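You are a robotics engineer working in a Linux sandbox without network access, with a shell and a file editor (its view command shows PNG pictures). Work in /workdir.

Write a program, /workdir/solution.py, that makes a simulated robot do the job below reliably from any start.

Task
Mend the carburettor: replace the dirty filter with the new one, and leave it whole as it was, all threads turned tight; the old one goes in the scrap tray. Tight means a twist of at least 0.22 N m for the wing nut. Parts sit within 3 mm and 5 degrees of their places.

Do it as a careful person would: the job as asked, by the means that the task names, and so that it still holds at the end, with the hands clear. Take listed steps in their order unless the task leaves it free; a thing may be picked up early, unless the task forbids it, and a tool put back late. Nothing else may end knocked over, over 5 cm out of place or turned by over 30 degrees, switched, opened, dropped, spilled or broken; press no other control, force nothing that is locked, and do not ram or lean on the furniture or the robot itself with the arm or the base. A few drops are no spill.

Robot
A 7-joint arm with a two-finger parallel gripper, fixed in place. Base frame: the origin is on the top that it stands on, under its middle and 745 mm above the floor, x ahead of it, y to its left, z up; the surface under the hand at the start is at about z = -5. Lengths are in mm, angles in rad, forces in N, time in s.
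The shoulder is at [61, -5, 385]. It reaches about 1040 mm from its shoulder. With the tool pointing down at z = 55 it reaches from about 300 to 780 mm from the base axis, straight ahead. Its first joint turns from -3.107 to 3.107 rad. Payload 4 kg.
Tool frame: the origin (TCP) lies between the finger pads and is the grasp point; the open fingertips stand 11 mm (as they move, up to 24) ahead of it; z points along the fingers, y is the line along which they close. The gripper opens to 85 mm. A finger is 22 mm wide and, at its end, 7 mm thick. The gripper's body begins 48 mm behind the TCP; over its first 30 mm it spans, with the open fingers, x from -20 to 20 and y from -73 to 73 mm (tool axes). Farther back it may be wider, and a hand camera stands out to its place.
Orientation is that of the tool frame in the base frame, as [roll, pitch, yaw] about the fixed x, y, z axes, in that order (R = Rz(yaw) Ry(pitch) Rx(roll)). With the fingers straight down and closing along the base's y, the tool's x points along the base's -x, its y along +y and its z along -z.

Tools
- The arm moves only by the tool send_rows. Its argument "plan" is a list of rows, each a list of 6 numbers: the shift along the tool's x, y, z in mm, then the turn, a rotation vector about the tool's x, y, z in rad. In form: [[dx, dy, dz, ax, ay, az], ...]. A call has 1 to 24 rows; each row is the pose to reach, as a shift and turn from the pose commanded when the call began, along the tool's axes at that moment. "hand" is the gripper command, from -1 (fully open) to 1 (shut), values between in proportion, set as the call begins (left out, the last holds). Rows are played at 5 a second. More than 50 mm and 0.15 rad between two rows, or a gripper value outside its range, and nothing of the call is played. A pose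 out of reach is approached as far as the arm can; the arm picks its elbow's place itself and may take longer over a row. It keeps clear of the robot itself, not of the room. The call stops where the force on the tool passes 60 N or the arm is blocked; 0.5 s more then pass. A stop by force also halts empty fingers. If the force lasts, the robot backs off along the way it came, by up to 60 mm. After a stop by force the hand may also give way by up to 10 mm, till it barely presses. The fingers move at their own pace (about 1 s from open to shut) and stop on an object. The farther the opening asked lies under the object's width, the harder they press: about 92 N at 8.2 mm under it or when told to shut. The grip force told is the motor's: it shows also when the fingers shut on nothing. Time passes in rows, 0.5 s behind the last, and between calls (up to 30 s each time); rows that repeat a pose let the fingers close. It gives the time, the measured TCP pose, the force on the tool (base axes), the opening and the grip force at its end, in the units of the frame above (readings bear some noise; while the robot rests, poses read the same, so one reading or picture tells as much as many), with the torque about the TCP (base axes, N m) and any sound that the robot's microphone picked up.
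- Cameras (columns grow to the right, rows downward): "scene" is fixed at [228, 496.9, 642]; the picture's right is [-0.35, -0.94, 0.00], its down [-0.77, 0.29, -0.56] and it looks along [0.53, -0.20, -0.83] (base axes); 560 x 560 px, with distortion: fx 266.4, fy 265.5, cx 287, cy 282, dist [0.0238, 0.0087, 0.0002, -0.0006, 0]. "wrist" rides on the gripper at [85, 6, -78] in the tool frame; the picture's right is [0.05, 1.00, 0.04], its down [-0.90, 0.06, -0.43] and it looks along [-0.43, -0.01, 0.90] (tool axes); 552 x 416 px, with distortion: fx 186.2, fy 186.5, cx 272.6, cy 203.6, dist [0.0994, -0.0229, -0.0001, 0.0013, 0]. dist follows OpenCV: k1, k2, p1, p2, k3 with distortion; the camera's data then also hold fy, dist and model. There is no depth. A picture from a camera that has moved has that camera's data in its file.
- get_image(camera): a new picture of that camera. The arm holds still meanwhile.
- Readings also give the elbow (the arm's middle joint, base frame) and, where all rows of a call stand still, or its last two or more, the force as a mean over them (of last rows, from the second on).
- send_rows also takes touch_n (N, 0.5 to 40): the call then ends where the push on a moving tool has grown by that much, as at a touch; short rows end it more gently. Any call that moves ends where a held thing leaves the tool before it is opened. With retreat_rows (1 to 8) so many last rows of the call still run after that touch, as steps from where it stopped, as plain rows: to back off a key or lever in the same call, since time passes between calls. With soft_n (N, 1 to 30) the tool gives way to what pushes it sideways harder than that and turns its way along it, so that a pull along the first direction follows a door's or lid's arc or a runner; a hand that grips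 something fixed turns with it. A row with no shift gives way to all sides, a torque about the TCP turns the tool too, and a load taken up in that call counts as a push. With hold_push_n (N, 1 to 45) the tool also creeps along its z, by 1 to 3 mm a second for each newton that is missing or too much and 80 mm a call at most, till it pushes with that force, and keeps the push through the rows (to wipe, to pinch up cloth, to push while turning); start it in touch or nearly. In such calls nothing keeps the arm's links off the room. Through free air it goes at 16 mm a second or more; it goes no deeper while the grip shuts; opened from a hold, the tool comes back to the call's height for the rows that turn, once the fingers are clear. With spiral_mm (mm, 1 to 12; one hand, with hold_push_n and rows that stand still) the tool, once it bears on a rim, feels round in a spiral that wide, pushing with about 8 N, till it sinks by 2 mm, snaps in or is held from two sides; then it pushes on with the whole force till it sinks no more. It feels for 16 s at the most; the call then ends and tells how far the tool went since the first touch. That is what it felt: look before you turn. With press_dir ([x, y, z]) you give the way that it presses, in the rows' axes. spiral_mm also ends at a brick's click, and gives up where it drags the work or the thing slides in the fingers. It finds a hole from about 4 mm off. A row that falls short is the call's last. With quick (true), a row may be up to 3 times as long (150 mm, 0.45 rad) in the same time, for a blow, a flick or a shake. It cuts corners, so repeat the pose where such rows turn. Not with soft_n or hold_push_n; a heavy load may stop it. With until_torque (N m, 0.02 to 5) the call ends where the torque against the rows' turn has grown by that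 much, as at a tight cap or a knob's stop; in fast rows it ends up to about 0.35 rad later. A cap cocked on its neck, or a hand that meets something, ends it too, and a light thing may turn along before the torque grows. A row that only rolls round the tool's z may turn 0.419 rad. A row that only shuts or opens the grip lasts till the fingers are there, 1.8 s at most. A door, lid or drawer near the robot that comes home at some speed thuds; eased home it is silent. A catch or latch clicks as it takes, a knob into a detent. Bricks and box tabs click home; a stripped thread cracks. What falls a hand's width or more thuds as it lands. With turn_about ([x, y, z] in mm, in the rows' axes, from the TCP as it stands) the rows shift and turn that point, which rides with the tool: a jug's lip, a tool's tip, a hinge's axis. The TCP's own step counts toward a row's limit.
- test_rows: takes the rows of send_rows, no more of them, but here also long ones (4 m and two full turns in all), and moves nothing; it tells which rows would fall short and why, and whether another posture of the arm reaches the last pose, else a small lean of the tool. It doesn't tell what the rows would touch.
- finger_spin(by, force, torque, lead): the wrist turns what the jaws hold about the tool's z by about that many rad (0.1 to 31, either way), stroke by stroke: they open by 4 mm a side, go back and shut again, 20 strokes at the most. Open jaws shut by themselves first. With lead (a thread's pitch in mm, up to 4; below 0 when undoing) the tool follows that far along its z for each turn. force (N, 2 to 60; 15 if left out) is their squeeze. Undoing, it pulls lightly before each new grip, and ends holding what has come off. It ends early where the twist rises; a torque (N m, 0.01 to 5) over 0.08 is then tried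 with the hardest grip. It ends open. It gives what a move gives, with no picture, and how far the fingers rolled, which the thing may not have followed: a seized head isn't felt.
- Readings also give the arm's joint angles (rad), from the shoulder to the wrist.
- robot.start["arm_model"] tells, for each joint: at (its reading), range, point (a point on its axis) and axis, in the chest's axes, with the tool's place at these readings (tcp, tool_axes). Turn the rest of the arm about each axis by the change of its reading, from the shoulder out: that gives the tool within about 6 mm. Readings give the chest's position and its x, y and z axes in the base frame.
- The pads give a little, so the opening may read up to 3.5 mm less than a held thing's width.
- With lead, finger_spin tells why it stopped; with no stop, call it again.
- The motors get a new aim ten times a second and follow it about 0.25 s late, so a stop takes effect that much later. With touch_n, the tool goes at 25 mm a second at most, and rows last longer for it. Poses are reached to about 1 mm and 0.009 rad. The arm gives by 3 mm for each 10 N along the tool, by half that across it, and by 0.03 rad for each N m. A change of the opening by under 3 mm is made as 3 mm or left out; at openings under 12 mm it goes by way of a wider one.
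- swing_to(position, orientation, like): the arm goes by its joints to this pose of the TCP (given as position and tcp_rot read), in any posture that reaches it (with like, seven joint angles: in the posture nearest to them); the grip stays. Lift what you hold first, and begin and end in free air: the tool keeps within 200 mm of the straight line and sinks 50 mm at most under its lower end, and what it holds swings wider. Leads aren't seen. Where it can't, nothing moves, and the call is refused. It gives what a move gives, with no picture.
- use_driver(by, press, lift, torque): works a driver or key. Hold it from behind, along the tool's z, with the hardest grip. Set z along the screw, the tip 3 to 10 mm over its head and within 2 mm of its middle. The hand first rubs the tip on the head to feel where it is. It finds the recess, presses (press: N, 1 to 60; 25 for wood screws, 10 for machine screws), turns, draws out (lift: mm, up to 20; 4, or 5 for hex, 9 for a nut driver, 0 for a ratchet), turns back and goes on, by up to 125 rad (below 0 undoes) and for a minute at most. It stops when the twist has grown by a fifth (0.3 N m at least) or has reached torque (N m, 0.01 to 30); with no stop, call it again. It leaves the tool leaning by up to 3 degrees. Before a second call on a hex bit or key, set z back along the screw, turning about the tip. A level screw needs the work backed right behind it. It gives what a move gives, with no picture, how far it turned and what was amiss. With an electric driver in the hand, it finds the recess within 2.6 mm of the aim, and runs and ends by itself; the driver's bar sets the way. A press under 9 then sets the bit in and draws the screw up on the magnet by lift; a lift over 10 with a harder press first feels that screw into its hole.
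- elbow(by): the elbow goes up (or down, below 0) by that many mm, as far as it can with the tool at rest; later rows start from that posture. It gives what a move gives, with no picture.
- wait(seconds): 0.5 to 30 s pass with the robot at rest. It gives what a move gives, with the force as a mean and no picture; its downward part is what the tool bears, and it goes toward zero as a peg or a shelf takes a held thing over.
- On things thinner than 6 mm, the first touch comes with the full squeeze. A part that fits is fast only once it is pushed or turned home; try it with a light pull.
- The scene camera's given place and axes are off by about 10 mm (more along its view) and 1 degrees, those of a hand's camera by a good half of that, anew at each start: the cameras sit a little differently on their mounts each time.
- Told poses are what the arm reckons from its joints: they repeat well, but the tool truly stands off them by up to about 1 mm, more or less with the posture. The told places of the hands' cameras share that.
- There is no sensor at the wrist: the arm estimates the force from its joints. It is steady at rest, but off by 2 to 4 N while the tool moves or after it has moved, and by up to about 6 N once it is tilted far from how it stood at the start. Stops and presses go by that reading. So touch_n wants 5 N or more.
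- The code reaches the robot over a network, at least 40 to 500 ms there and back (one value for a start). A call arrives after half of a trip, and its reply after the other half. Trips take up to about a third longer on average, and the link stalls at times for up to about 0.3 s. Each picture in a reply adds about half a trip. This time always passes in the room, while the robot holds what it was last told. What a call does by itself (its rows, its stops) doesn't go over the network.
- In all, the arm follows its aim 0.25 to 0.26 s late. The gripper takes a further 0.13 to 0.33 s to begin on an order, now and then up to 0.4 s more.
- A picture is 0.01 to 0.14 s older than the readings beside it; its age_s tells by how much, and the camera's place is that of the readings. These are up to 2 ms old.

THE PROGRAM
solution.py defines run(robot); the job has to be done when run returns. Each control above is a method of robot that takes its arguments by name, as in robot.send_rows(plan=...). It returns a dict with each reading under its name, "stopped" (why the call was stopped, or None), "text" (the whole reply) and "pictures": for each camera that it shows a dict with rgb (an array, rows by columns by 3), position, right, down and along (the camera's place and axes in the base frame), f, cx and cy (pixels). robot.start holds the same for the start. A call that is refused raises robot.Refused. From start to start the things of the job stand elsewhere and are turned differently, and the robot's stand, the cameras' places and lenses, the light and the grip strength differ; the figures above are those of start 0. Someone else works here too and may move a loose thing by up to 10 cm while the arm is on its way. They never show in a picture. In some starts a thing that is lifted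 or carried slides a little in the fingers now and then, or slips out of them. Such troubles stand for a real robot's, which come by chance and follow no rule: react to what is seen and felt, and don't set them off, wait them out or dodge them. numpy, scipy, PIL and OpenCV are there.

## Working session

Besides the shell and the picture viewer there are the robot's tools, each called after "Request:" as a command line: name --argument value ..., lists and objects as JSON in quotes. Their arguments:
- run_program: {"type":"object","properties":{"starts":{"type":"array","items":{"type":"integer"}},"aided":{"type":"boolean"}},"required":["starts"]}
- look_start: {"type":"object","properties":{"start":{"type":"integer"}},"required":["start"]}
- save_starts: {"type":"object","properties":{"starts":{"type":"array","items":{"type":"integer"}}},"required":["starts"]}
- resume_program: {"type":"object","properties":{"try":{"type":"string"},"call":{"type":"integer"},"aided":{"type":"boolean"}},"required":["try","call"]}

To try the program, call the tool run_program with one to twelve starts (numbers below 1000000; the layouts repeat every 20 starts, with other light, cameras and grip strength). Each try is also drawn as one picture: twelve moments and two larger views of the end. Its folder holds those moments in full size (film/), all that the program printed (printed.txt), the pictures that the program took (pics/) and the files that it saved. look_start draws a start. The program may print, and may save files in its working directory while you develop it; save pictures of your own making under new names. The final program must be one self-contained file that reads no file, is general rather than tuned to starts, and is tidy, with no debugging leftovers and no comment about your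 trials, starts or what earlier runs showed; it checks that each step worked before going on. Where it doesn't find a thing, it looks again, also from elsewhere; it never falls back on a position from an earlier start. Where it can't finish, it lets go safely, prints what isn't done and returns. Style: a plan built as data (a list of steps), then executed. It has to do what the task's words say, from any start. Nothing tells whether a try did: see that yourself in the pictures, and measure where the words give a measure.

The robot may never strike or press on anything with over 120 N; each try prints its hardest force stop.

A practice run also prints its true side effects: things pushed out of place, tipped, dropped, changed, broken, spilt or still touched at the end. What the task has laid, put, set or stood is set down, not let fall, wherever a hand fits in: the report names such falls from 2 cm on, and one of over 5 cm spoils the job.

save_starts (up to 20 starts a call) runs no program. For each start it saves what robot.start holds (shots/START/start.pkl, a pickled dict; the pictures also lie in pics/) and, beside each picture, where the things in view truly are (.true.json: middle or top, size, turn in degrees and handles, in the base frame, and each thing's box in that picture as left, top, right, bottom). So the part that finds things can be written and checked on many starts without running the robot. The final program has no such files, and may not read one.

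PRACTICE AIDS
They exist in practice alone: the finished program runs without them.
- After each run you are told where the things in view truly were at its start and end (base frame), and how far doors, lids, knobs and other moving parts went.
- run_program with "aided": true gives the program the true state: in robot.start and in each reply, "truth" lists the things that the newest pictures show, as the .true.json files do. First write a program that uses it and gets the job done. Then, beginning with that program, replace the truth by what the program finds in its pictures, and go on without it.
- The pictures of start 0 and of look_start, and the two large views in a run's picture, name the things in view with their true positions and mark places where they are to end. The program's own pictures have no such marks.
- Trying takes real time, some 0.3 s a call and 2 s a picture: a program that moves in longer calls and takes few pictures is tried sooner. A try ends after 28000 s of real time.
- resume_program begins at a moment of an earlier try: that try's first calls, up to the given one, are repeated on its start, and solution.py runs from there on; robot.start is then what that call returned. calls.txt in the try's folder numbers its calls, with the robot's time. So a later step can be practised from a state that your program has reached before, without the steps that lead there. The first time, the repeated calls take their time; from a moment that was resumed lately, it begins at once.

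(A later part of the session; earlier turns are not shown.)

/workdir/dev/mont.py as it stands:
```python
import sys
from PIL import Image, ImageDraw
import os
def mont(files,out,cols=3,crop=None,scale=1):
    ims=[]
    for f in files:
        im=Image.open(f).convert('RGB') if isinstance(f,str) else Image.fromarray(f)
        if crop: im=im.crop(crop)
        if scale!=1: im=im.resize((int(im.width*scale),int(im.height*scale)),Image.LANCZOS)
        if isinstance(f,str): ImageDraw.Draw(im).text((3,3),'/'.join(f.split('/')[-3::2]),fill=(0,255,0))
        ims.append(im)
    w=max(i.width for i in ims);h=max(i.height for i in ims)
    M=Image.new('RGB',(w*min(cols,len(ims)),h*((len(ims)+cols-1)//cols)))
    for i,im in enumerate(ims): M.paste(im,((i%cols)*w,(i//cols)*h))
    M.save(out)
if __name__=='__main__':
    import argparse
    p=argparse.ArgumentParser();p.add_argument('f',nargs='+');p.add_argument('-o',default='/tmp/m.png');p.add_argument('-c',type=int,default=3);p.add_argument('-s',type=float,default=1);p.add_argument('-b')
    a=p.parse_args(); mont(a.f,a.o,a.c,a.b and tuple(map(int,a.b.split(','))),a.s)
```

```bash
cd /workdir && cat src/a_geometry.py src/g_arm.py
```

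```text
"""Replace the carburettor's dirty air filter with the new one.

Lengths are in mm, angles in rad and places in the base frame. The job is the list PLAN at the
end of the file; each step is a method of Job that checks its own result.
"""
from contextlib import suppress
from copy import copy
from dataclasses import dataclass, field, replace
from functools import partial
from itertools import chain, product

import cv2
import numpy as np
from scipy import ndimage
from scipy.optimize import least_squares
from scipy.spatial.transform import Rotation

PI = np.pi
UP = np.array([0.0, 0.0, 1.0])


class Trouble(Exception):
    """A step can't be finished."""


# ---------------------------------------------------------------------------------- geometry

def wrap(angle, period=2 * PI):
    return (angle + period / 2) % period - period / 2


def either_way(step, count):
    """Multiples of a step on both sides of zero, the smallest first."""
    return sorted(np.arange(-count, count + 1) * step, key=abs)


def turn(vector):
    return Rotation.from_rotvec(vector).as_matrix()


def turn_vector(rot):
    return Rotation.from_matrix(rot).as_rotvec()


def yawed(angle):
    return turn(UP * angle)


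def toward(angle):
    return np.array([np.cos(angle), np.sin(angle), 0.0])


def at_height(point, z):
    return np.array([point[0], point[1], z], float)


def length(vector):
    return np.linalg.norm(vector, axis=-1)


@dataclass(frozen=True)
class Pose:
    """A place with axes; a part's pose also holds its size relative to its drawing."""
    p: np.ndarray
    rot: np.ndarray = field(default_factory=lambda: np.eye(3))
    scale: float = 1.0

    @property
    def yaw(self):
        flip = 1.0 if self.rot[2, 2] >= 0 else -1.0
        return np.arctan2(self.rot[1, 0] - flip * self.rot[0, 1],
                          self.rot[0, 0] + flip * self.rot[1, 1])

    @property
    def tilt(self):
        return np.arccos(min(1.0, abs(self.rot[2, 2])))

    def out(self, points):
        return self.p + self.scale * np.asarray(points, float) @ self.rot.T

    def into(self, points):
        return (np.asarray(points, float) - self.p) @ self.rot / self.scale

    def carry(self, inner):
        return Pose(self.p + self.rot @ inner.p, self.rot @ inner.rot, inner.scale)

    def seen_from(self, frame):
        return Pose(frame.rot.T @ (self.p - frame.p), frame.rot.T @ self.rot, self.scale)

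    def shifted(self, by):
        return replace(self, p=self.p + by)

    def raised_to(self, z):
        return replace(self, p=at_height(self.p, z))

    def turned(self, vector, about=None):
        about = self.p if about is None else about
        rot = turn(vector)
        return Pose(about + rot @ (self.p - about), rot @ self.rot, self.scale)


ORIGIN = Pose(np.zeros(3))


def flat(point, yaw, scale=1.0):
    return Pose(np.array(point, float), yawed(yaw), scale)


def pointing_down(point, yaw, lean=0.0):
    """The tool with its camera on the side of yaw, leant about its closing line."""
    return Pose(np.array(point, float), yawed(yaw) @ np.diag([1.0, -1, -1]) @ turn([0, lean, 0]))


def tool_for(goal, held):
    """The tool's pose that brings a part, held as given, to its goal."""
    rot = goal.rot @ held.rot.T
    return Pose(goal.p - rot @ held.p, rot)


def grid(half_x, half_y, step):
    """Points of the plane z = 0 around the origin, by rows of y."""
    xs, ys = (np.arange(-round(h / step), round(h / step) + 1) * step for h in (half_x, half_y))
    x, y = np.meshgrid(xs, ys)
    return np.stack([x, y, np.zeros(x.shape)], axis=-1)


def spine_distance(points, half_spine):
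    """Distance from the middle line of an oval with straight sides."""
    return np.hypot(np.maximum(np.abs(points[..., 0]) - half_spine, 0), points[..., 1])


def oval(half_spine, radius, count):
    """Evenly spread points of such an oval, and the outward normals there."""
    arc, side = PI * radius, 2 * half_spine
    along = (np.arange(count) * 2 * (arc + side) / count + arc / 2) % (2 * (arc + side))
    sign = np.where(along < arc + side, 1.0, -1.0)[:, None]
    along %= arc + side
    angle = np.minimum(along, arc) / radius - PI / 2
    normals = np.stack([np.cos(angle), np.sin(angle), 0 * angle], axis=-1)
    spine = np.outer(half_spine - np.maximum(along - arc, 0), [1, 0, 0])
    return sign * (spine + radius * normals), sign * normals


# ---------------------------------------------------------------------------------- pictures

class View:
    """A wrist picture; mount is the camera's shift and turn off its told place, in tool axes."""

    def __init__(self, picture, tool, opening, mount):
        self.rgb = np.asarray(picture["rgb"], np.float32)
        self.tool, self.opening = tool, opening
        self.lens = np.array([[picture["f"], 0, picture["cx"]],
                              [0, picture.get("fy", picture["f"]), picture["cy"]], [0, 0, 1]])
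        self.dist = np.array(picture.get("dist", np.zeros(5)), float)
        axes = np.column_stack([picture[key] for key in ("right", "down", "along")])
        self.told = Pose(np.array(picture["position"], float), turn(turn_vector(axes)))
        self.camera = self.mounted(mount)

    def mounted(self, mount):
        return self.told.shifted(self.tool.rot @ mount[:3]).turned(self.tool.rot @ mount[3:])

    def pixels(self, points):
        local = self.camera.into(points)
        depth = np.maximum(local[..., 2], 1e-3)
        x, y = local[..., 0] / depth, local[..., 1] / depth
        r2 = np.minimum(x * x + y * y, 3.0)
        k1, k2, p1, p2, k3 = self.dist
        gain = 1 + r2 * (k1 + r2 * (k2 + r2 * k3))
        u = x * gain + 2 * p1 * x * y + p2 * (r2 + 2 * x * x)
        v = y * gain + p1 * (r2 + 2 * y * y) + 2 * p2 * x * y
        found = np.stack([u, v], axis=-1) * np.diag(self.lens)[:2] + self.lens[:2, 2]
        return np.where((r2 < 3.0)[..., None], found, -1000.0)

    def sample(self, points, image=None):
        """The picture's values where these points appear."""
        image = self.rgb if image is None else image
        where = self.pixels(points).astype(np.float32)
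        table = where.reshape(-1, where.shape[-2], 2)
        values = cv2.remap(image, table, None, cv2.INTER_LINEAR, borderMode=cv2.BORDER_REPLICATE)
        return values.reshape(where.shape[:-1] + image.shape[2:])

    def shows(self, points):
        """Whether these points lie in the picture and not behind the hand."""
        where = self.pixels(points)
        size = np.array(self.rgb.shape[1::-1])
        visible = ((where > 1) & (where < size - 2)).all(axis=-1)
        eye = self.tool.into(self.camera.p)
        rays = self.tool.into(points) - eye
        for plane in (-13.0, 0.0, 13.0, 22.0):
            share = (plane - eye[0]) / np.minimum(rays[..., 0], -1e-6)
            side = np.abs(eye[1] + share * rays[..., 1]) - self.opening / 2
            behind = tip_reach(self.opening) - eye[2] - share * rays[..., 2]
            pad = (behind > -2.5) & (side > -2) & (side < 10 + 0.5 * behind) & (plane < 20)
            link = (behind > 28) & (side > -2 - 0.9 * np.maximum(behind - 36, 0)) & (side < behind)
            visible &= ~((pad | link) & (share < 1))
        return visible

    def onto_level(self, points, z):
        """Where the lines of sight through these points meet the level z."""
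        rays = np.asarray(points, float) - self.camera.p
        return self.camera.p + rays * (z - self.camera.p[2]) / rays[..., 2:]


def tip_reach(opening):
    """How far the fingertips stand ahead of the TCP at this opening."""
    return np.sqrt(57.15 ** 2 - (opening / 2 - 6) ** 2) - 32.9


def blur(image, sigma):
    return cv2.GaussianBlur(np.asarray(image, np.float32), (0, 0), sigma)


# ---------------------------------------------------------------------------------- the arm

SHOULDER, WRIST_REACH, WRIST_BEHIND = np.array([60.0, 0.0, 385.0]), 721.0, 309.5
WIDE_OPEN, PAD_HALF = 85.0, 11.0
FREE_HEIGHT, MOST_LEAN = 350.0, 1.15


def azimuth(point):
    return np.arctan2(point[..., 1] - SHOULDER[1], point[..., 0] - SHOULDER[0])


def wrist_place(tool):
    return tool.out([0, 0, -WRIST_BEHIND])


def within_reach(tool, shifts=0.0):
    """Whether the arm takes this pose with ease, after each of the shifts."""
    wrist = wrist_place(tool) + shifts
    stretch, roll = length(wrist - SHOULDER), wrap(tool.yaw - azimuth(wrist))
    return ((stretch < WRIST_REACH - 6) & (stretch > 300) & (np.abs(roll) < 2.3)
            & (tool.tilt < MOST_LEAN))


def drawn_in(tool):
    """The pose, moved toward the robot as far as the arm's reach asks for."""
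    wrist = wrist_place(tool)
    reach = np.sqrt(WRIST_REACH ** 2 - (wrist - SHOULDER)[2] ** 2)
    return tool.shifted(-toward(azimuth(wrist)) * max(length((wrist - SHOULDER)[:2]) - reach, 0))


def pads_on(point, depth, yaw, lean, opening):
    """The tool with its pads on a point, and their lowest corner that much below it."""
    way = np.copysign(1, lean)
    aside = min(PAD_HALF, depth / np.tan(2 * abs(lean) + 1e-6))
    corner = pointing_down(point - UP * depth - toward(yaw) * way * aside, yaw, lean)
    return replace(corner, p=corner.out([way * PAD_HALF, 0, -tip_reach(opening)]))


def hand_points(opening):
    """Corners of the fingers, the gripper's body, the camera and the wrist, in tool axes."""
    tip, half = tip_reach(opening), opening / 2
    slabs = [(-11, 11, half, tip), (-11, 11, half + 8, tip), (-13, 13, half + 14, tip - 20),
             (-18, 18, half + 26, tip - 42), (-20, 20, 63 + 0.12 * opening, -50),
             (-38, 38, 63, -90), (-68, -38, 30, -82), (-68, -38, 0, -82), (-68, -38, 30, -125),
             (65, 102, 48, -70), (65, 108, 48, -105), (65, 102, 16, -70), (-45, 92, 48, -150),
             (-45, 45, 45, -220), (-55, 55, 55, -290)]
    return np.array([[x, side * y, z] for low, high, y, z in slabs
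                     for x in (low, (low + high) / 2, high) for side in (-1, 1)])


class Arm:
    """Moves in base coordinates; aim follows the pose that the robot was last told."""

    def __init__(self, robot):
        self.robot = robot
        self.mount = np.zeros(6)
        self.note(robot.start)
        self.aim, self.asked = self.tool, WIDE_OPEN
        self.told_eye = self.tool.into(robot.start["pictures"]["wrist"]["position"])

    def note(self, reply):
        self.tool = Pose(np.array(reply["position"], float),
                         Rotation.from_euler("xyz", reply["tcp_rot"]).as_matrix())
        self.opening, self.squeeze = reply["width"], reply["grip_force"]
        self.joints, self.twist = reply["joint angles"], reply["moment"][2]

    @property
    def eye(self):
        return self.told_eye + self.mount[:3]

    @property
    def gripping(self):
        return self.squeeze > 6 and self.opening > 1.5

    def look(self):
        picture = self.robot.get_image(camera="wrist")["pictures"]["wrist"]
        return View(picture, self.tool, self.opening, self.mount)

    def play(self, poses, opening=None, **options):
        """Send poses as rows; gives why the call was stopped, if it was."""
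        if any(pose.rot[2, 2] > -np.cos(MOST_LEAN) for pose in poses):
            raise Trouble("the hand would have to lean too far")
        steps = [pose.seen_from(self.aim) for pose in poses]
        if opening is not None:
            self.asked = opening
            options["hand"] = float(1 - 2 * opening / WIDE_OPEN)
        reply = self.robot.send_rows(plan=[np.r_[s.p, turn_vector(s.rot)].tolist() for s in steps],
                                     **options)
        self.note(reply)
        stopped = reply["stopped"] or ("out of reach" if "out of reach" in reply["text"] else "")
        if "row's line" in stopped:
            way = poses[-1].p - self.aim.p
            share = way @ (self.tool.p - self.aim.p) / (way @ way + 1e-9)
            self.aim = self.aim.shifted(way * share)
        elif stopped or "hold_push_n" in options:
            self.aim = self.tool
        else:
            self.aim = poses[-1]
        return stopped

    def path(self, start, goal, step=40.0):
        """Poses on the straight way, rolling the way round that the last joint allows."""
        roll = wrap(goal.yaw - start.yaw)
        joint = self.joints[6] + roll - wrap(azimuth(goal.p) - azimuth(start.p))
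        if abs(roll) > 0.2:
            roll += wrap(joint) - joint
        tip, way = turn_vector((yawed(roll) @ start.rot).T @ goal.rot), goal.p - start.p
        count = int(max(length(way) / step, (abs(roll) + length(tip)) / 0.14,
                        (length(way) + WRIST_BEHIND * abs(roll) * max(start.tilt, goal.tilt)) / 45,
                        (length(way) + WRIST_BEHIND * length(tip)) / 45)) + 1
        return [drawn_in(Pose(start.p + way * share,
                              yawed(roll * share) @ start.rot @ turn(tip * share)))
                for share in np.arange(1, count + 1) / count]

    def follow(self, poses, opening=None, **options):
        """Play any number of poses; gives why they were stopped, if they were."""
        for first in range(0, len(poses), 24):
            stopped = self.play(poses[first:first + 24], opening, **options)
            if stopped:
                return stopped
        return ""

    def glide(self, goal, step=40.0, **options):
        poses = self.path(self.aim, goal, step)
        return self.follow(poses + poses[-1:], **options)

    def move(self, goal, step=40.0, exact=False, **options):
        """Go straight to a pose through free air, and make up for drift of the aim."""
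        goal = drawn_in(goal)
        stopped = self.glide(goal, step, **options)
        drift = self.drift()
        if not stopped and drift.any():
            self.aim = self.aim.shifted(drift[:3]).turned(drift[3:])
            stopped = exact and self.glide(goal, step)
        if stopped:
            raise Trouble(stopped)
        if length(self.tool.p - goal.p) > 15:
            raise Trouble("the arm falls short")

    def drift(self):
        """How far the tool stands off the aim, where that is more than the arm's own steps."""
        error = np.r_[self.tool.p - self.aim.p, turn_vector(self.tool.rot @ self.aim.rot.T)]
        grain = np.repeat([0.4, 0.004], 3)
        return np.where(np.abs(error) > 2 * grain, error - np.sign(error) * grain, 0.0)

    def feel(self, z, force=6.0):
        """Go slowly up or down to a height; tells whether something stopped the tool."""
        return bool(self.glide(self.aim.raised_to(z), 2.5, touch_n=force))

    def set_opening(self, opening):
        self.play([self.aim], opening)

    def roll(self, angle, rise=0.0, opening=None, pace=0.4, about=None, **options):
        """Turn about the vertical, after the fingers have gone to the opening."""
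        count = int(abs(angle) / pace) + 1
        shares = np.arange(opening is None, count + 1) / count
        return self.follow([self.aim.turned(UP * angle * share, about).shifted(UP * rise * share)
                            for share in shares], opening, **options)

    def unwind(self):
        """Leave a posture in which the first joint faces backward, close to its end."""
        heading = float(azimuth(self.tool.p))
        if abs(wrap(self.joints[0] - heading)) > PI / 2:
            self.move(self.aim.raised_to(max(self.aim.p[2], FREE_HEIGHT)))
            with suppress(self.robot.Refused):
                self.note(self.robot.swing_to(
                    position=self.aim.p.tolist(),
                    orientation=Rotation.from_matrix(self.aim.rot).as_euler("xyz").tolist(),
                    like=[heading, 0.5, 0.0, 1.5, 0.0, 1.0, 0.0]))
                self.aim = self.tool
```

Request:
run_program --starts '[130,131,132,133,134,135,136,137,138,139]'

```text
start 130: the program ran to its end; ended at 1101 s after 541 calls; force stops 0; side effects: none; picture: runs/041_start130/film.png
truly, at the start (base frame, mm): new filter middle [671.0, -323.0, 19.0], turned -76.0 degrees; air cleaner lid middle [646.0, -132.0, 121.0], turned 92.0 degrees; wing nut middle [648.0, -192.0, 127.0], turned -83.0 degrees; wing nut middle [644.0, -73.0, 126.0], turned 92.0 degrees; dirty filter middle [646.0, -132.0, 91.0], turned 92.0 degrees; scrap tray top [656.0, 137.0, 0.0], turned 91.0 degrees; scrap tray middle [656.0, 137.0, 11.0], turned 91.0 degrees
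truly, at the end (base frame, mm): new filter middle [647.0, -132.0, 91.0], turned 92.0 degrees; air cleaner lid middle [647.0, -133.0, 121.0], turned 92.0 degrees; wing nut middle [573.0, -436.0, 5.0], turned -50.0 degrees; wing nut middle [644.0, -73.0, 132.0], turned 129.0 degrees; dirty filter middle [665.0, 138.0, 22.0], turned -89.0 degrees; scrap tray top [657.0, 137.0, 0.0], turned 91.0 degrees; scrap tray middle [657.0, 137.0, 11.0], turned 91.0 degrees; carburettor leaflet middle [337.0, -70.0, 129.0], turned 88.0 degrees
truly, parts that move: blue kit box left front ear turns from 90 (shut) to 0 (open) degrees: -0 at the start, -0 to -0 on the way, -0 at the end; blue kit box inner wall turns from 90 (shut) to 0 (open) degrees: 0 at the start, 0 to 0 on the way, 0 at the end; blue kit box wall top turns from 90 (shut) to 0 (open) degrees: -0 at the start, -0 to -0 on the way, -0 at the end; blue kit box front wall turns from 90 (shut) to 0 (open) degrees: -0 at the start, -0 to -0 on the way, -0 at the end; blue kit box left side turns from 90 (shut) to 0 (open) degrees: 0 at the start, 0 to 0 on the way, 0 at the end
screw the left wing nut tight: the fingers miss the left wing nut
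screw the left wing nut tight: stopped in row 7: the held thing left the tool; the commanded pose is now the measured one
screw the left wing nut tight: stopped in row 9: the held thing left the tool; the commanded pose is now the measured one
screw the left wing nut tight: the arm falls short
screw the left wing nut tight: out of reach
screw the left wing nut tight: out of reach
screw the left wing nut tight: out of reach
screw the left wing nut tight: out of reach
screw the left wing nut tight: out of reach
screw the left wing nut tight: out of reach
screw the left wing nut tight: out of reach
screw the left wing nut tight: out of reach
Not done: screw the left wing nut tight; screw the right wing nut tight; see that the dirty filter is still in the tray; stand clear.

start 131: the program ran to its end; ended at 1039 s after 494 calls; force stops 0; side effects: none; picture: runs/041_start131/film.png
truly, at the start (base frame, mm): new filter middle [534.0, -343.0, 19.0], turned 90.0 degrees; air cleaner lid middle [516.0, -155.0, 122.0], turned 96.0 degrees; wing nut middle [522.0, -215.0, 129.0], turned -126.0 degrees; wing nut middle [509.0, -96.0, 128.0], turned 96.0 degrees; dirty filter middle [516.0, -155.0, 93.0], turned 96.0 degrees; scrap tray top [519.0, 76.0, 0.0], turned 99.0 degrees; scrap tray middle [519.0, 76.0, 10.0], turned 99.0 degrees
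truly, at the end (base frame, mm): new filter middle [516.0, -155.0, 93.0], turned -84.0 degrees; air cleaner lid middle [517.0, -155.0, 122.0], turned 96.0 degrees; wing nut middle [522.0, -215.0, 128.0], turned 163.0 degrees; wing nut middle [509.0, -96.0, 128.0], turned -153.0 degrees; dirty filter middle [519.0, 77.0, 22.0], turned 99.0 degrees; scrap tray top [519.0, 76.0, 0.0], turned 99.0 degrees; carburettor leaflet middle [259.0, -74.0, 129.0], turned 90.0 degrees; scrap tray middle [519.0, 76.0, 10.0], turned 99.0 degrees
truly, parts that move: blue kit box left front ear turns from 90 (shut) to 0 (open) degrees: -0 at the start, -0 to -0 on the way, -0 at the end; blue kit box left side turns from 90 (shut) to 0 (open) degrees: 0 at the start, 0 to 0 on the way, 0 at the end; blue kit box inner wall turns from 90 (shut) to 0 (open) degrees: 0 at the start, 0 to 0 on the way, 0 at the end; blue kit box wall top turns from 90 (shut) to 0 (open) degrees: -0 at the start, -0 to -0 on the way, -0 at the end; blue kit box front wall turns from 90 (shut) to 0 (open) degrees: -0 at the start, -0 to -0 on the way, -0 at the end; blue kit box left back ear turns from 90 (shut) to 0 (open) degrees: 0 at the start, 0 to 0 on the way, 0 at the end; blue kit box left lid wing turns from 90 (shut) to 0 (open) degrees: 0 at the start, 0 to 0 on the way, 0 at the end
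The filter is replaced and both wing nuts are tight.

start 132: the program ran to its end; ended at 1079 s after 511 calls; force stops 0; side effects: none; picture: runs/041_start132/film.png
truly, at the start (base frame, mm): new filter middle [658.0, -344.0, 12.0], turned -52.0 degrees; air cleaner lid middle [597.0, -111.0, 114.0], turned 94.0 degrees; wing nut middle [601.0, -169.0, 119.0], turned 94.0 degrees; wing nut middle [593.0, -52.0, 119.0], turned 94.0 degrees; dirty filter middle [597.0, -111.0, 84.0], turned 94.0 degrees; scrap tray top [603.0, 116.0, -6.0], turned 99.0 degrees; scrap tray middle [603.0, 116.0, 6.0], turned 99.0 degrees; carburettor leaflet middle [308.0, 29.0, 123.0], turned 90.0 degrees
truly, at the end (base frame, mm): new filter middle [597.0, -110.0, 84.0], turned 94.0 degrees; air cleaner lid middle [597.0, -110.0, 114.0], turned 94.0 degrees; wing nut middle [601.0, -169.0, 119.0], turned 97.0 degrees; wing nut middle [593.0, -52.0, 119.0], turned 79.0 degrees; dirty filter middle [615.0, 118.0, 16.0], turned -81.0 degrees; scrap tray top [603.0, 116.0, -6.0], turned 99.0 degrees; carburettor leaflet middle [308.0, 29.0, 123.0], turned 90.0 degrees; scrap tray middle [603.0, 116.0, 6.0], turned 99.0 degrees
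truly, parts that move: blue kit box left front ear turns from 90 (shut) to 0 (open) degrees: -0 at the start, -0 to -0 on the way, -0 at the end; blue kit box inner wall turns from 90 (shut) to 0 (open) degrees: -0 at the start, -0 to -0 on the way, -0 at the end; blue kit box wall top turns from 90 (shut) to 0 (open) degrees: -0 at the start, -0 to -0 on the way, -0 at the end; blue kit box front wall turns from 90 (shut) to 0 (open) degrees: -0 at the start, -0 to -0 on the way, -0 at the end; blue kit box left side turns from 90 (shut) to 0 (open) degrees: 0 at the start, 0 to 0 on the way, 0 at the end
The filter is replaced and both wing nuts are tight.

start 133: the program ran to its end; ended at 1040 s after 498 calls; force stops 0; side effects: none; picture: runs/041_start133/film.png
truly, at the start (base frame, mm): new filter middle [672.0, -444.0, 16.0], turned 57.0 degrees; air cleaner lid middle [642.0, -209.0, 118.0], turned 96.0 degrees; wing nut middle [648.0, -268.0, 125.0], turned 143.0 degrees; wing nut middle [636.0, -150.0, 125.0], turned -140.0 degrees; dirty filter middle [642.0, -209.0, 89.0], turned 96.0 degrees; scrap tray top [638.0, 33.0, -2.0], turned 110.0 degrees; carburettor leaflet middle [385.0, -103.0, 126.0], turned 106.0 degrees; scrap tray middle [638.0, 33.0, 8.0], turned 110.0 degrees
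truly, at the end (base frame, mm): new filter middle [642.0, -209.0, 89.0], turned -84.0 degrees; air cleaner lid middle [641.0, -209.0, 118.0], turned 96.0 degrees; wing nut middle [648.0, -268.0, 124.0], turned 102.0 degrees; wing nut middle [636.0, -150.0, 124.0], turned 110.0 degrees; dirty filter middle [634.0, 36.0, 20.0], turned 110.0 degrees; scrap tray top [638.0, 33.0, -2.0], turned 110.0 degrees; carburettor leaflet middle [385.0, -103.0, 126.0], turned 106.0 degrees; scrap tray middle [638.0, 33.0, 8.0], turned 110.0 degrees
truly, parts that move: blue kit box left front ear turns from 90 (shut) to 0 (open) degrees: -0 at the start, -0 to -0 on the way, -0 at the end; blue kit box inner wall turns from 90 (shut) to 0 (open) degrees: -0 at the start, -0 to -0 on the way, -0 at the end; blue kit box wall top turns from 90 (shut) to 0 (open) degrees: -0 at the start, -0 to -0 on the way, -0 at the end; blue kit box front wall turns from 90 (shut) to 0 (open) degrees: -0 at the start, -0 to -0 on the way, -0 at the end; blue kit box left side turns from 90 (shut) to 0 (open) degrees: 0 at the start, 0 to 0 on the way, 0 at the end
The filter is replaced and both wing nuts are tight.

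start 134: the program ran to its end; ended at 1162 s after 501 calls; force stops 0; side effects: none; picture: runs/041_start134/film.png
truly, at the start (base frame, mm): new filter middle [558.0, -402.0, 15.0], turned 11.0 degrees; air cleaner lid middle [579.0, -136.0, 116.0], turned 95.0 degrees; wing nut middle [583.0, -193.0, 121.0], turned 95.0 degrees; wing nut middle [574.0, -78.0, 122.0], turned 171.0 degrees; dirty filter middle [579.0, -135.0, 86.0], turned 95.0 degrees; scrap tray top [551.0, 121.0, -3.0], turned 96.0 degrees; kit box leaflet middle [350.0, -536.0, 126.0], turned -85.0 degrees; hub bearing middle [123.0, -284.0, 3.0], turned -49.0 degrees; blue kit box left front ear middle [131.0, -420.0, -6.0], turned to -0.0 degrees (shut 90.0, open 0.0)
truly, at the end (base frame, mm): new filter middle [579.0, -135.0, 86.0], turned -85.0 degrees; air cleaner lid middle [578.0, -135.0, 116.0], turned 95.0 degrees; wing nut middle [583.0, -193.0, 121.0], turned 160.0 degrees; wing nut middle [574.0, -78.0, 121.0], turned -176.0 degrees; dirty filter middle [546.0, 126.0, 19.0], turned 96.0 degrees; scrap tray top [551.0, 121.0, -3.0], turned 96.0 degrees; carburettor leaflet middle [369.0, -5.0, 126.0], turned 103.0 degrees; scrap tray middle [551.0, 121.0, 7.0], turned 96.0 degrees
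truly, parts that move: blue kit box left front ear turns from 90 (shut) to 0 (open) degrees: -0 at the start, -0 to -0 on the way, -0 at the end; blue kit box left side turns from 90 (shut) to 0 (open) degrees: 0 at the start, 0 to 0 on the way, 0 at the end
The filter is replaced and both wing nuts are tight.

start 135: the program ran to its end; ended at 565 s after 266 calls; force stops 0; side effects: none; picture: runs/041_start135/film.png
truly, at the start (base frame, mm): new filter middle [582.0, -474.0, 21.0], turned -87.0 degrees; air cleaner lid middle [588.0, -265.0, 123.0], turned 94.0 degrees; wing nut middle [592.0, -324.0, 128.0], turned 94.0 degrees; wing nut middle [584.0, -207.0, 130.0], turned 122.0 degrees; dirty filter middle [588.0, -265.0, 94.0], turned 94.0 degrees; scrap tray top [575.0, -15.0, 3.0], turned 86.0 degrees; scrap tray middle [575.0, -15.0, 14.0], turned 86.0 degrees; carburettor leaflet middle [303.0, -179.0, 131.0], turned 85.0 degrees
truly, at the end (base frame, mm): new filter middle [582.0, -474.0, 21.0], turned -87.0 degrees; air cleaner lid middle [589.0, -266.0, 123.0], turned 94.0 degrees; wing nut middle [460.0, -299.0, 8.0], turned 97.0 degrees; wing nut middle [713.0, -149.0, 8.0], turned -149.0 degrees; dirty filter middle [588.0, -265.0, 94.0], turned 94.0 degrees; scrap tray top [575.0, -15.0, 3.0], turned 86.0 degrees; carburettor leaflet middle [303.0, -179.0, 131.0], turned 85.0 degrees; scrap tray middle [575.0, -15.0, 14.0], turned 86.0 degrees
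truly, parts that move: blue kit box inner wall turns from 90 (shut) to 0 (open) degrees: 0 at the start, 0 to 0 on the way, 0 at the end; blue kit box left front ear turns from 90 (shut) to 0 (open) degrees: -0 at the start, -0 to -0 on the way, -0 at the end; blue kit box wall top turns from 90 (shut) to 0 (open) degrees: 0 at the start, 0 to 0 on the way, 0 at the end; blue kit box front wall turns from 90 (shut) to 0 (open) degrees: -0 at the start, -0 to -0 on the way, -0 at the end; blue kit box right front ear turns from 90 (shut) to 0 (open) degrees: 0 at the start, 0 to 0 on the way, 0 at the end; blue kit box left side turns from 90 (shut) to 0 (open) degrees: 0 at the start, 0 to 0 on the way, 0 at the end
take off the lid: the hand has no room or reach for the lid
take off the lid: the hand has no room or reach for the lid
take off the lid: the hand has no room or reach for the lid
take off the lid: the hand has no room or reach for the lid
take off the lid: the hand has no room or reach for the lid
take off the lid: the lid is nowhere to be seen
take off the lid: the hand has no room or reach for the lid
take off the lid: the hand has no room or reach for the lid
take off the lid: the hand has no room or reach for the lid
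take off the lid: the hand has no room or reach for the lid
take off the lid: the hand has no room or reach for the lid
take off the lid: the hand has no room or reach for the lid
Not done: take off the lid; put the dirty filter in the scrap tray; fit the new filter; put the lid back; screw the left wing nut tight; screw the right wing nut tight; see that the dirty filter is still in the tray; stand clear.

start 136: the program ran to its end; ended at 1071 s after 482 calls; force stops 0; side effects: none; picture: runs/041_start136/film.png
truly, at the start (base frame, mm): new filter middle [740.0, 185.0, 16.0], turned -132.0 degrees; air cleaner lid middle [552.0, 342.0, 114.0], turned 136.0 degrees; wing nut middle [593.0, 302.0, 121.0], turned 80.0 degrees; wing nut middle [512.0, 381.0, 119.0], turned 136.0 degrees; dirty filter middle [552.0, 342.0, 86.0], turned 136.0 degrees; scrap tray top [384.0, 520.0, -2.0], turned 140.0 degrees; carburettor leaflet middle [277.0, 287.0, 127.0], turned 125.0 degrees; scrap tray middle [384.0, 520.0, 9.0], turned 140.0 degrees
truly, at the end (base frame, mm): new filter middle [552.0, 341.0, 86.0], turned 136.0 degrees; air cleaner lid middle [552.0, 341.0, 114.0], turned 136.0 degrees; wing nut middle [593.0, 302.0, 119.0], turned 173.0 degrees; wing nut middle [512.0, 381.0, 119.0], turned -176.0 degrees; dirty filter middle [391.0, 526.0, 20.0], turned -40.0 degrees; scrap tray top [384.0, 520.0, -2.0], turned 140.0 degrees; carburettor leaflet middle [277.0, 287.0, 127.0], turned 125.0 degrees; scrap tray middle [384.0, 520.0, 9.0], turned 140.0 degrees
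truly, parts that move: blue kit box left front ear turns from 90 (shut) to 0 (open) degrees: -0 at the start, -0 to -0 on the way, -0 at the end; blue kit box left side turns from 90 (shut) to 0 (open) degrees: 0 at the start, 0 to 0 on the way, 0 at the end; blue kit box inner wall turns from 90 (shut) to 0 (open) degrees: 0 at the start, 0 to 0 on the way, 0 at the end; blue kit box wall top turns from 90 (shut) to 0 (open) degrees: -0 at the start, -0 to -0 on the way, -0 at the end; blue kit box front wall turns from 90 (shut) to 0 (open) degrees: -0 at the start, -0 to -0 on the way, -0 at the end; blue kit box left back ear turns from 90 (shut) to 0 (open) degrees: 0 at the start, 0 to 0 on the way, 0 at the end
The filter is replaced and both wing nuts are tight.

start 137: the program ran to its end; ended at 1043 s after 468 calls; force stops 0; side effects: none; picture: runs/041_start137/film.png
truly, at the start (base frame, mm): new filter middle [556.0, -499.0, 18.0], turned -14.0 degrees; air cleaner lid middle [539.0, -202.0, 120.0], turned 93.0 degrees; wing nut middle [542.0, -260.0, 126.0], turned 93.0 degrees; wing nut middle [537.0, -143.0, 127.0], turned -158.0 degrees; dirty filter middle [539.0, -202.0, 91.0], turned 93.0 degrees; scrap tray top [558.0, 39.0, 1.0], turned 75.0 degrees; carburettor leaflet middle [251.0, -31.0, 129.0], turned 87.0 degrees; scrap tray middle [558.0, 39.0, 12.0], turned 75.0 degrees
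truly, at the end (base frame, mm): new filter middle [540.0, -201.0, 91.0], turned 92.0 degrees; air cleaner lid middle [540.0, -201.0, 120.0], turned 92.0 degrees; wing nut middle [542.0, -260.0, 126.0], turned 147.0 degrees; wing nut middle [537.0, -143.0, 126.0], turned 167.0 degrees; dirty filter middle [564.0, 38.0, 23.0], turned -105.0 degrees; scrap tray top [558.0, 39.0, 1.0], turned 75.0 degrees; carburettor leaflet middle [251.0, -31.0, 129.0], turned 87.0 degrees; scrap tray middle [558.0, 39.0, 12.0], turned 75.0 degrees
truly, parts that move: blue kit box left front ear turns from 90 (shut) to 0 (open) degrees: -0 at the start, -0 to -0 on the way, -0 at the end; blue kit box inner wall turns from 90 (shut) to 0 (open) degrees: -0 at the start, -0 to -0 on the way, -0 at the end; blue kit box wall top turns from 90 (shut) to 0 (open) degrees: -0 at the start, -0 to -0 on the way, -0 at the end; blue kit box front wall turns from 90 (shut) to 0 (open) degrees: -0 at the start, -0 to -0 on the way, -0 at the end
The filter is replaced and both wing nuts are tight.

start 138: the program ran to its end; ended at 1129 s after 485 calls; force stops 0; side effects: none; picture: runs/041_start138/film.png
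truly, at the start (base frame, mm): new filter middle [528.0, -386.0, 17.0], turned 135.0 degrees; air cleaner lid middle [553.0, -171.0, 118.0], turned 90.0 degrees; wing nut middle [554.0, -229.0, 124.0], turned 90.0 degrees; wing nut middle [553.0, -112.0, 124.0], turned 90.0 degrees; dirty filter middle [553.0, -171.0, 89.0], turned 90.0 degrees; scrap tray top [558.0, 92.0, -1.0], turned 71.0 degrees; kit box leaflet middle [293.0, -551.0, 127.0], turned -90.0 degrees; carburettor leaflet middle [292.0, -69.0, 127.0], turned 84.0 degrees
truly, at the end (base frame, mm): new filter middle [553.0, -170.0, 89.0], turned -89.0 degrees; air cleaner lid middle [553.0, -170.0, 118.0], turned 90.0 degrees; wing nut middle [554.0, -229.0, 124.0], turned -170.0 degrees; wing nut middle [553.0, -112.0, 124.0], turned 46.0 degrees; dirty filter middle [564.0, 92.0, 21.0], turned -109.0 degrees; scrap tray top [559.0, 92.0, -1.0], turned 71.0 degrees; carburettor leaflet middle [292.0, -69.0, 127.0], turned 84.0 degrees; scrap tray middle [559.0, 92.0, 9.0], turned 71.0 degrees
truly, parts that move: blue kit box left side turns from 90 (shut) to 0 (open) degrees: 0 at the start, 0 to 0 on the way, 0 at the end; blue kit box left back ear turns from 90 (shut) to 0 (open) degrees: 0 at the start, 0 to 0 on the way, 0 at the end; blue kit box left front ear turns from 90 (shut) to 0 (open) degrees: -0 at the start, -0 to -0 on the way, -0 at the end
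The filter is replaced and both wing nuts are tight.

start 139: the program ran to its end; ended at 940 s after 466 calls; force stops 0; side effects: none; picture: runs/041_start139/film.png
truly, at the start (base frame, mm): new filter middle [672.0, -399.0, 14.0], turned -46.0 degrees; air cleaner lid middle [602.0, -233.0, 112.0], turned 96.0 degrees; wing nut middle [608.0, -289.0, 117.0], turned 96.0 degrees; wing nut middle [595.0, -177.0, 117.0], turned 96.0 degrees; dirty filter middle [602.0, -233.0, 84.0], turned 96.0 degrees; scrap tray top [595.0, 12.0, -3.0], turned 97.0 degrees; scrap tray middle [595.0, 12.0, 8.0], turned 97.0 degrees; carburettor leaflet middle [295.0, -158.0, 125.0], turned 93.0 degrees
truly, at the end (base frame, mm): new filter middle [602.0, -233.0, 84.0], turned 96.0 degrees; air cleaner lid middle [603.0, -233.0, 112.0], turned 96.0 degrees; wing nut middle [608.0, -289.0, 117.0], turned 141.0 degrees; wing nut middle [595.0, -177.0, 117.0], turned 114.0 degrees; dirty filter middle [608.0, 13.0, 18.0], turned -82.0 degrees; scrap tray top [595.0, 12.0, -3.0], turned 97.0 degrees; carburettor leaflet middle [295.0, -158.0, 125.0], turned 93.0 degrees; scrap tray middle [595.0, 12.0, 8.0], turned 97.0 degrees
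truly, parts that move: blue kit box inner wall turns from 90 (shut) to 0 (open) degrees: -0 at the start, -0 to -0 on the way, -0 at the end; blue kit box left front ear turns from 90 (shut) to 0 (open) degrees: -0 at the start, -0 to -0 on the way, -0 at the end; blue kit box wall top turns from 90 (shut) to 0 (open) degrees: -0 at the start, -0 to -0 on the way, -0 at the end; blue kit box front wall turns from 90 (shut) to 0 (open) degrees: -0 at the start, -0 to -0 on the way, -0 at the end; blue kit box left side turns from 90 (shut) to 0 (open) degrees: 0 at the start, 0 to 0 on the way, 0 at the end
The filter is replaced and both wing nuts are tight.
```

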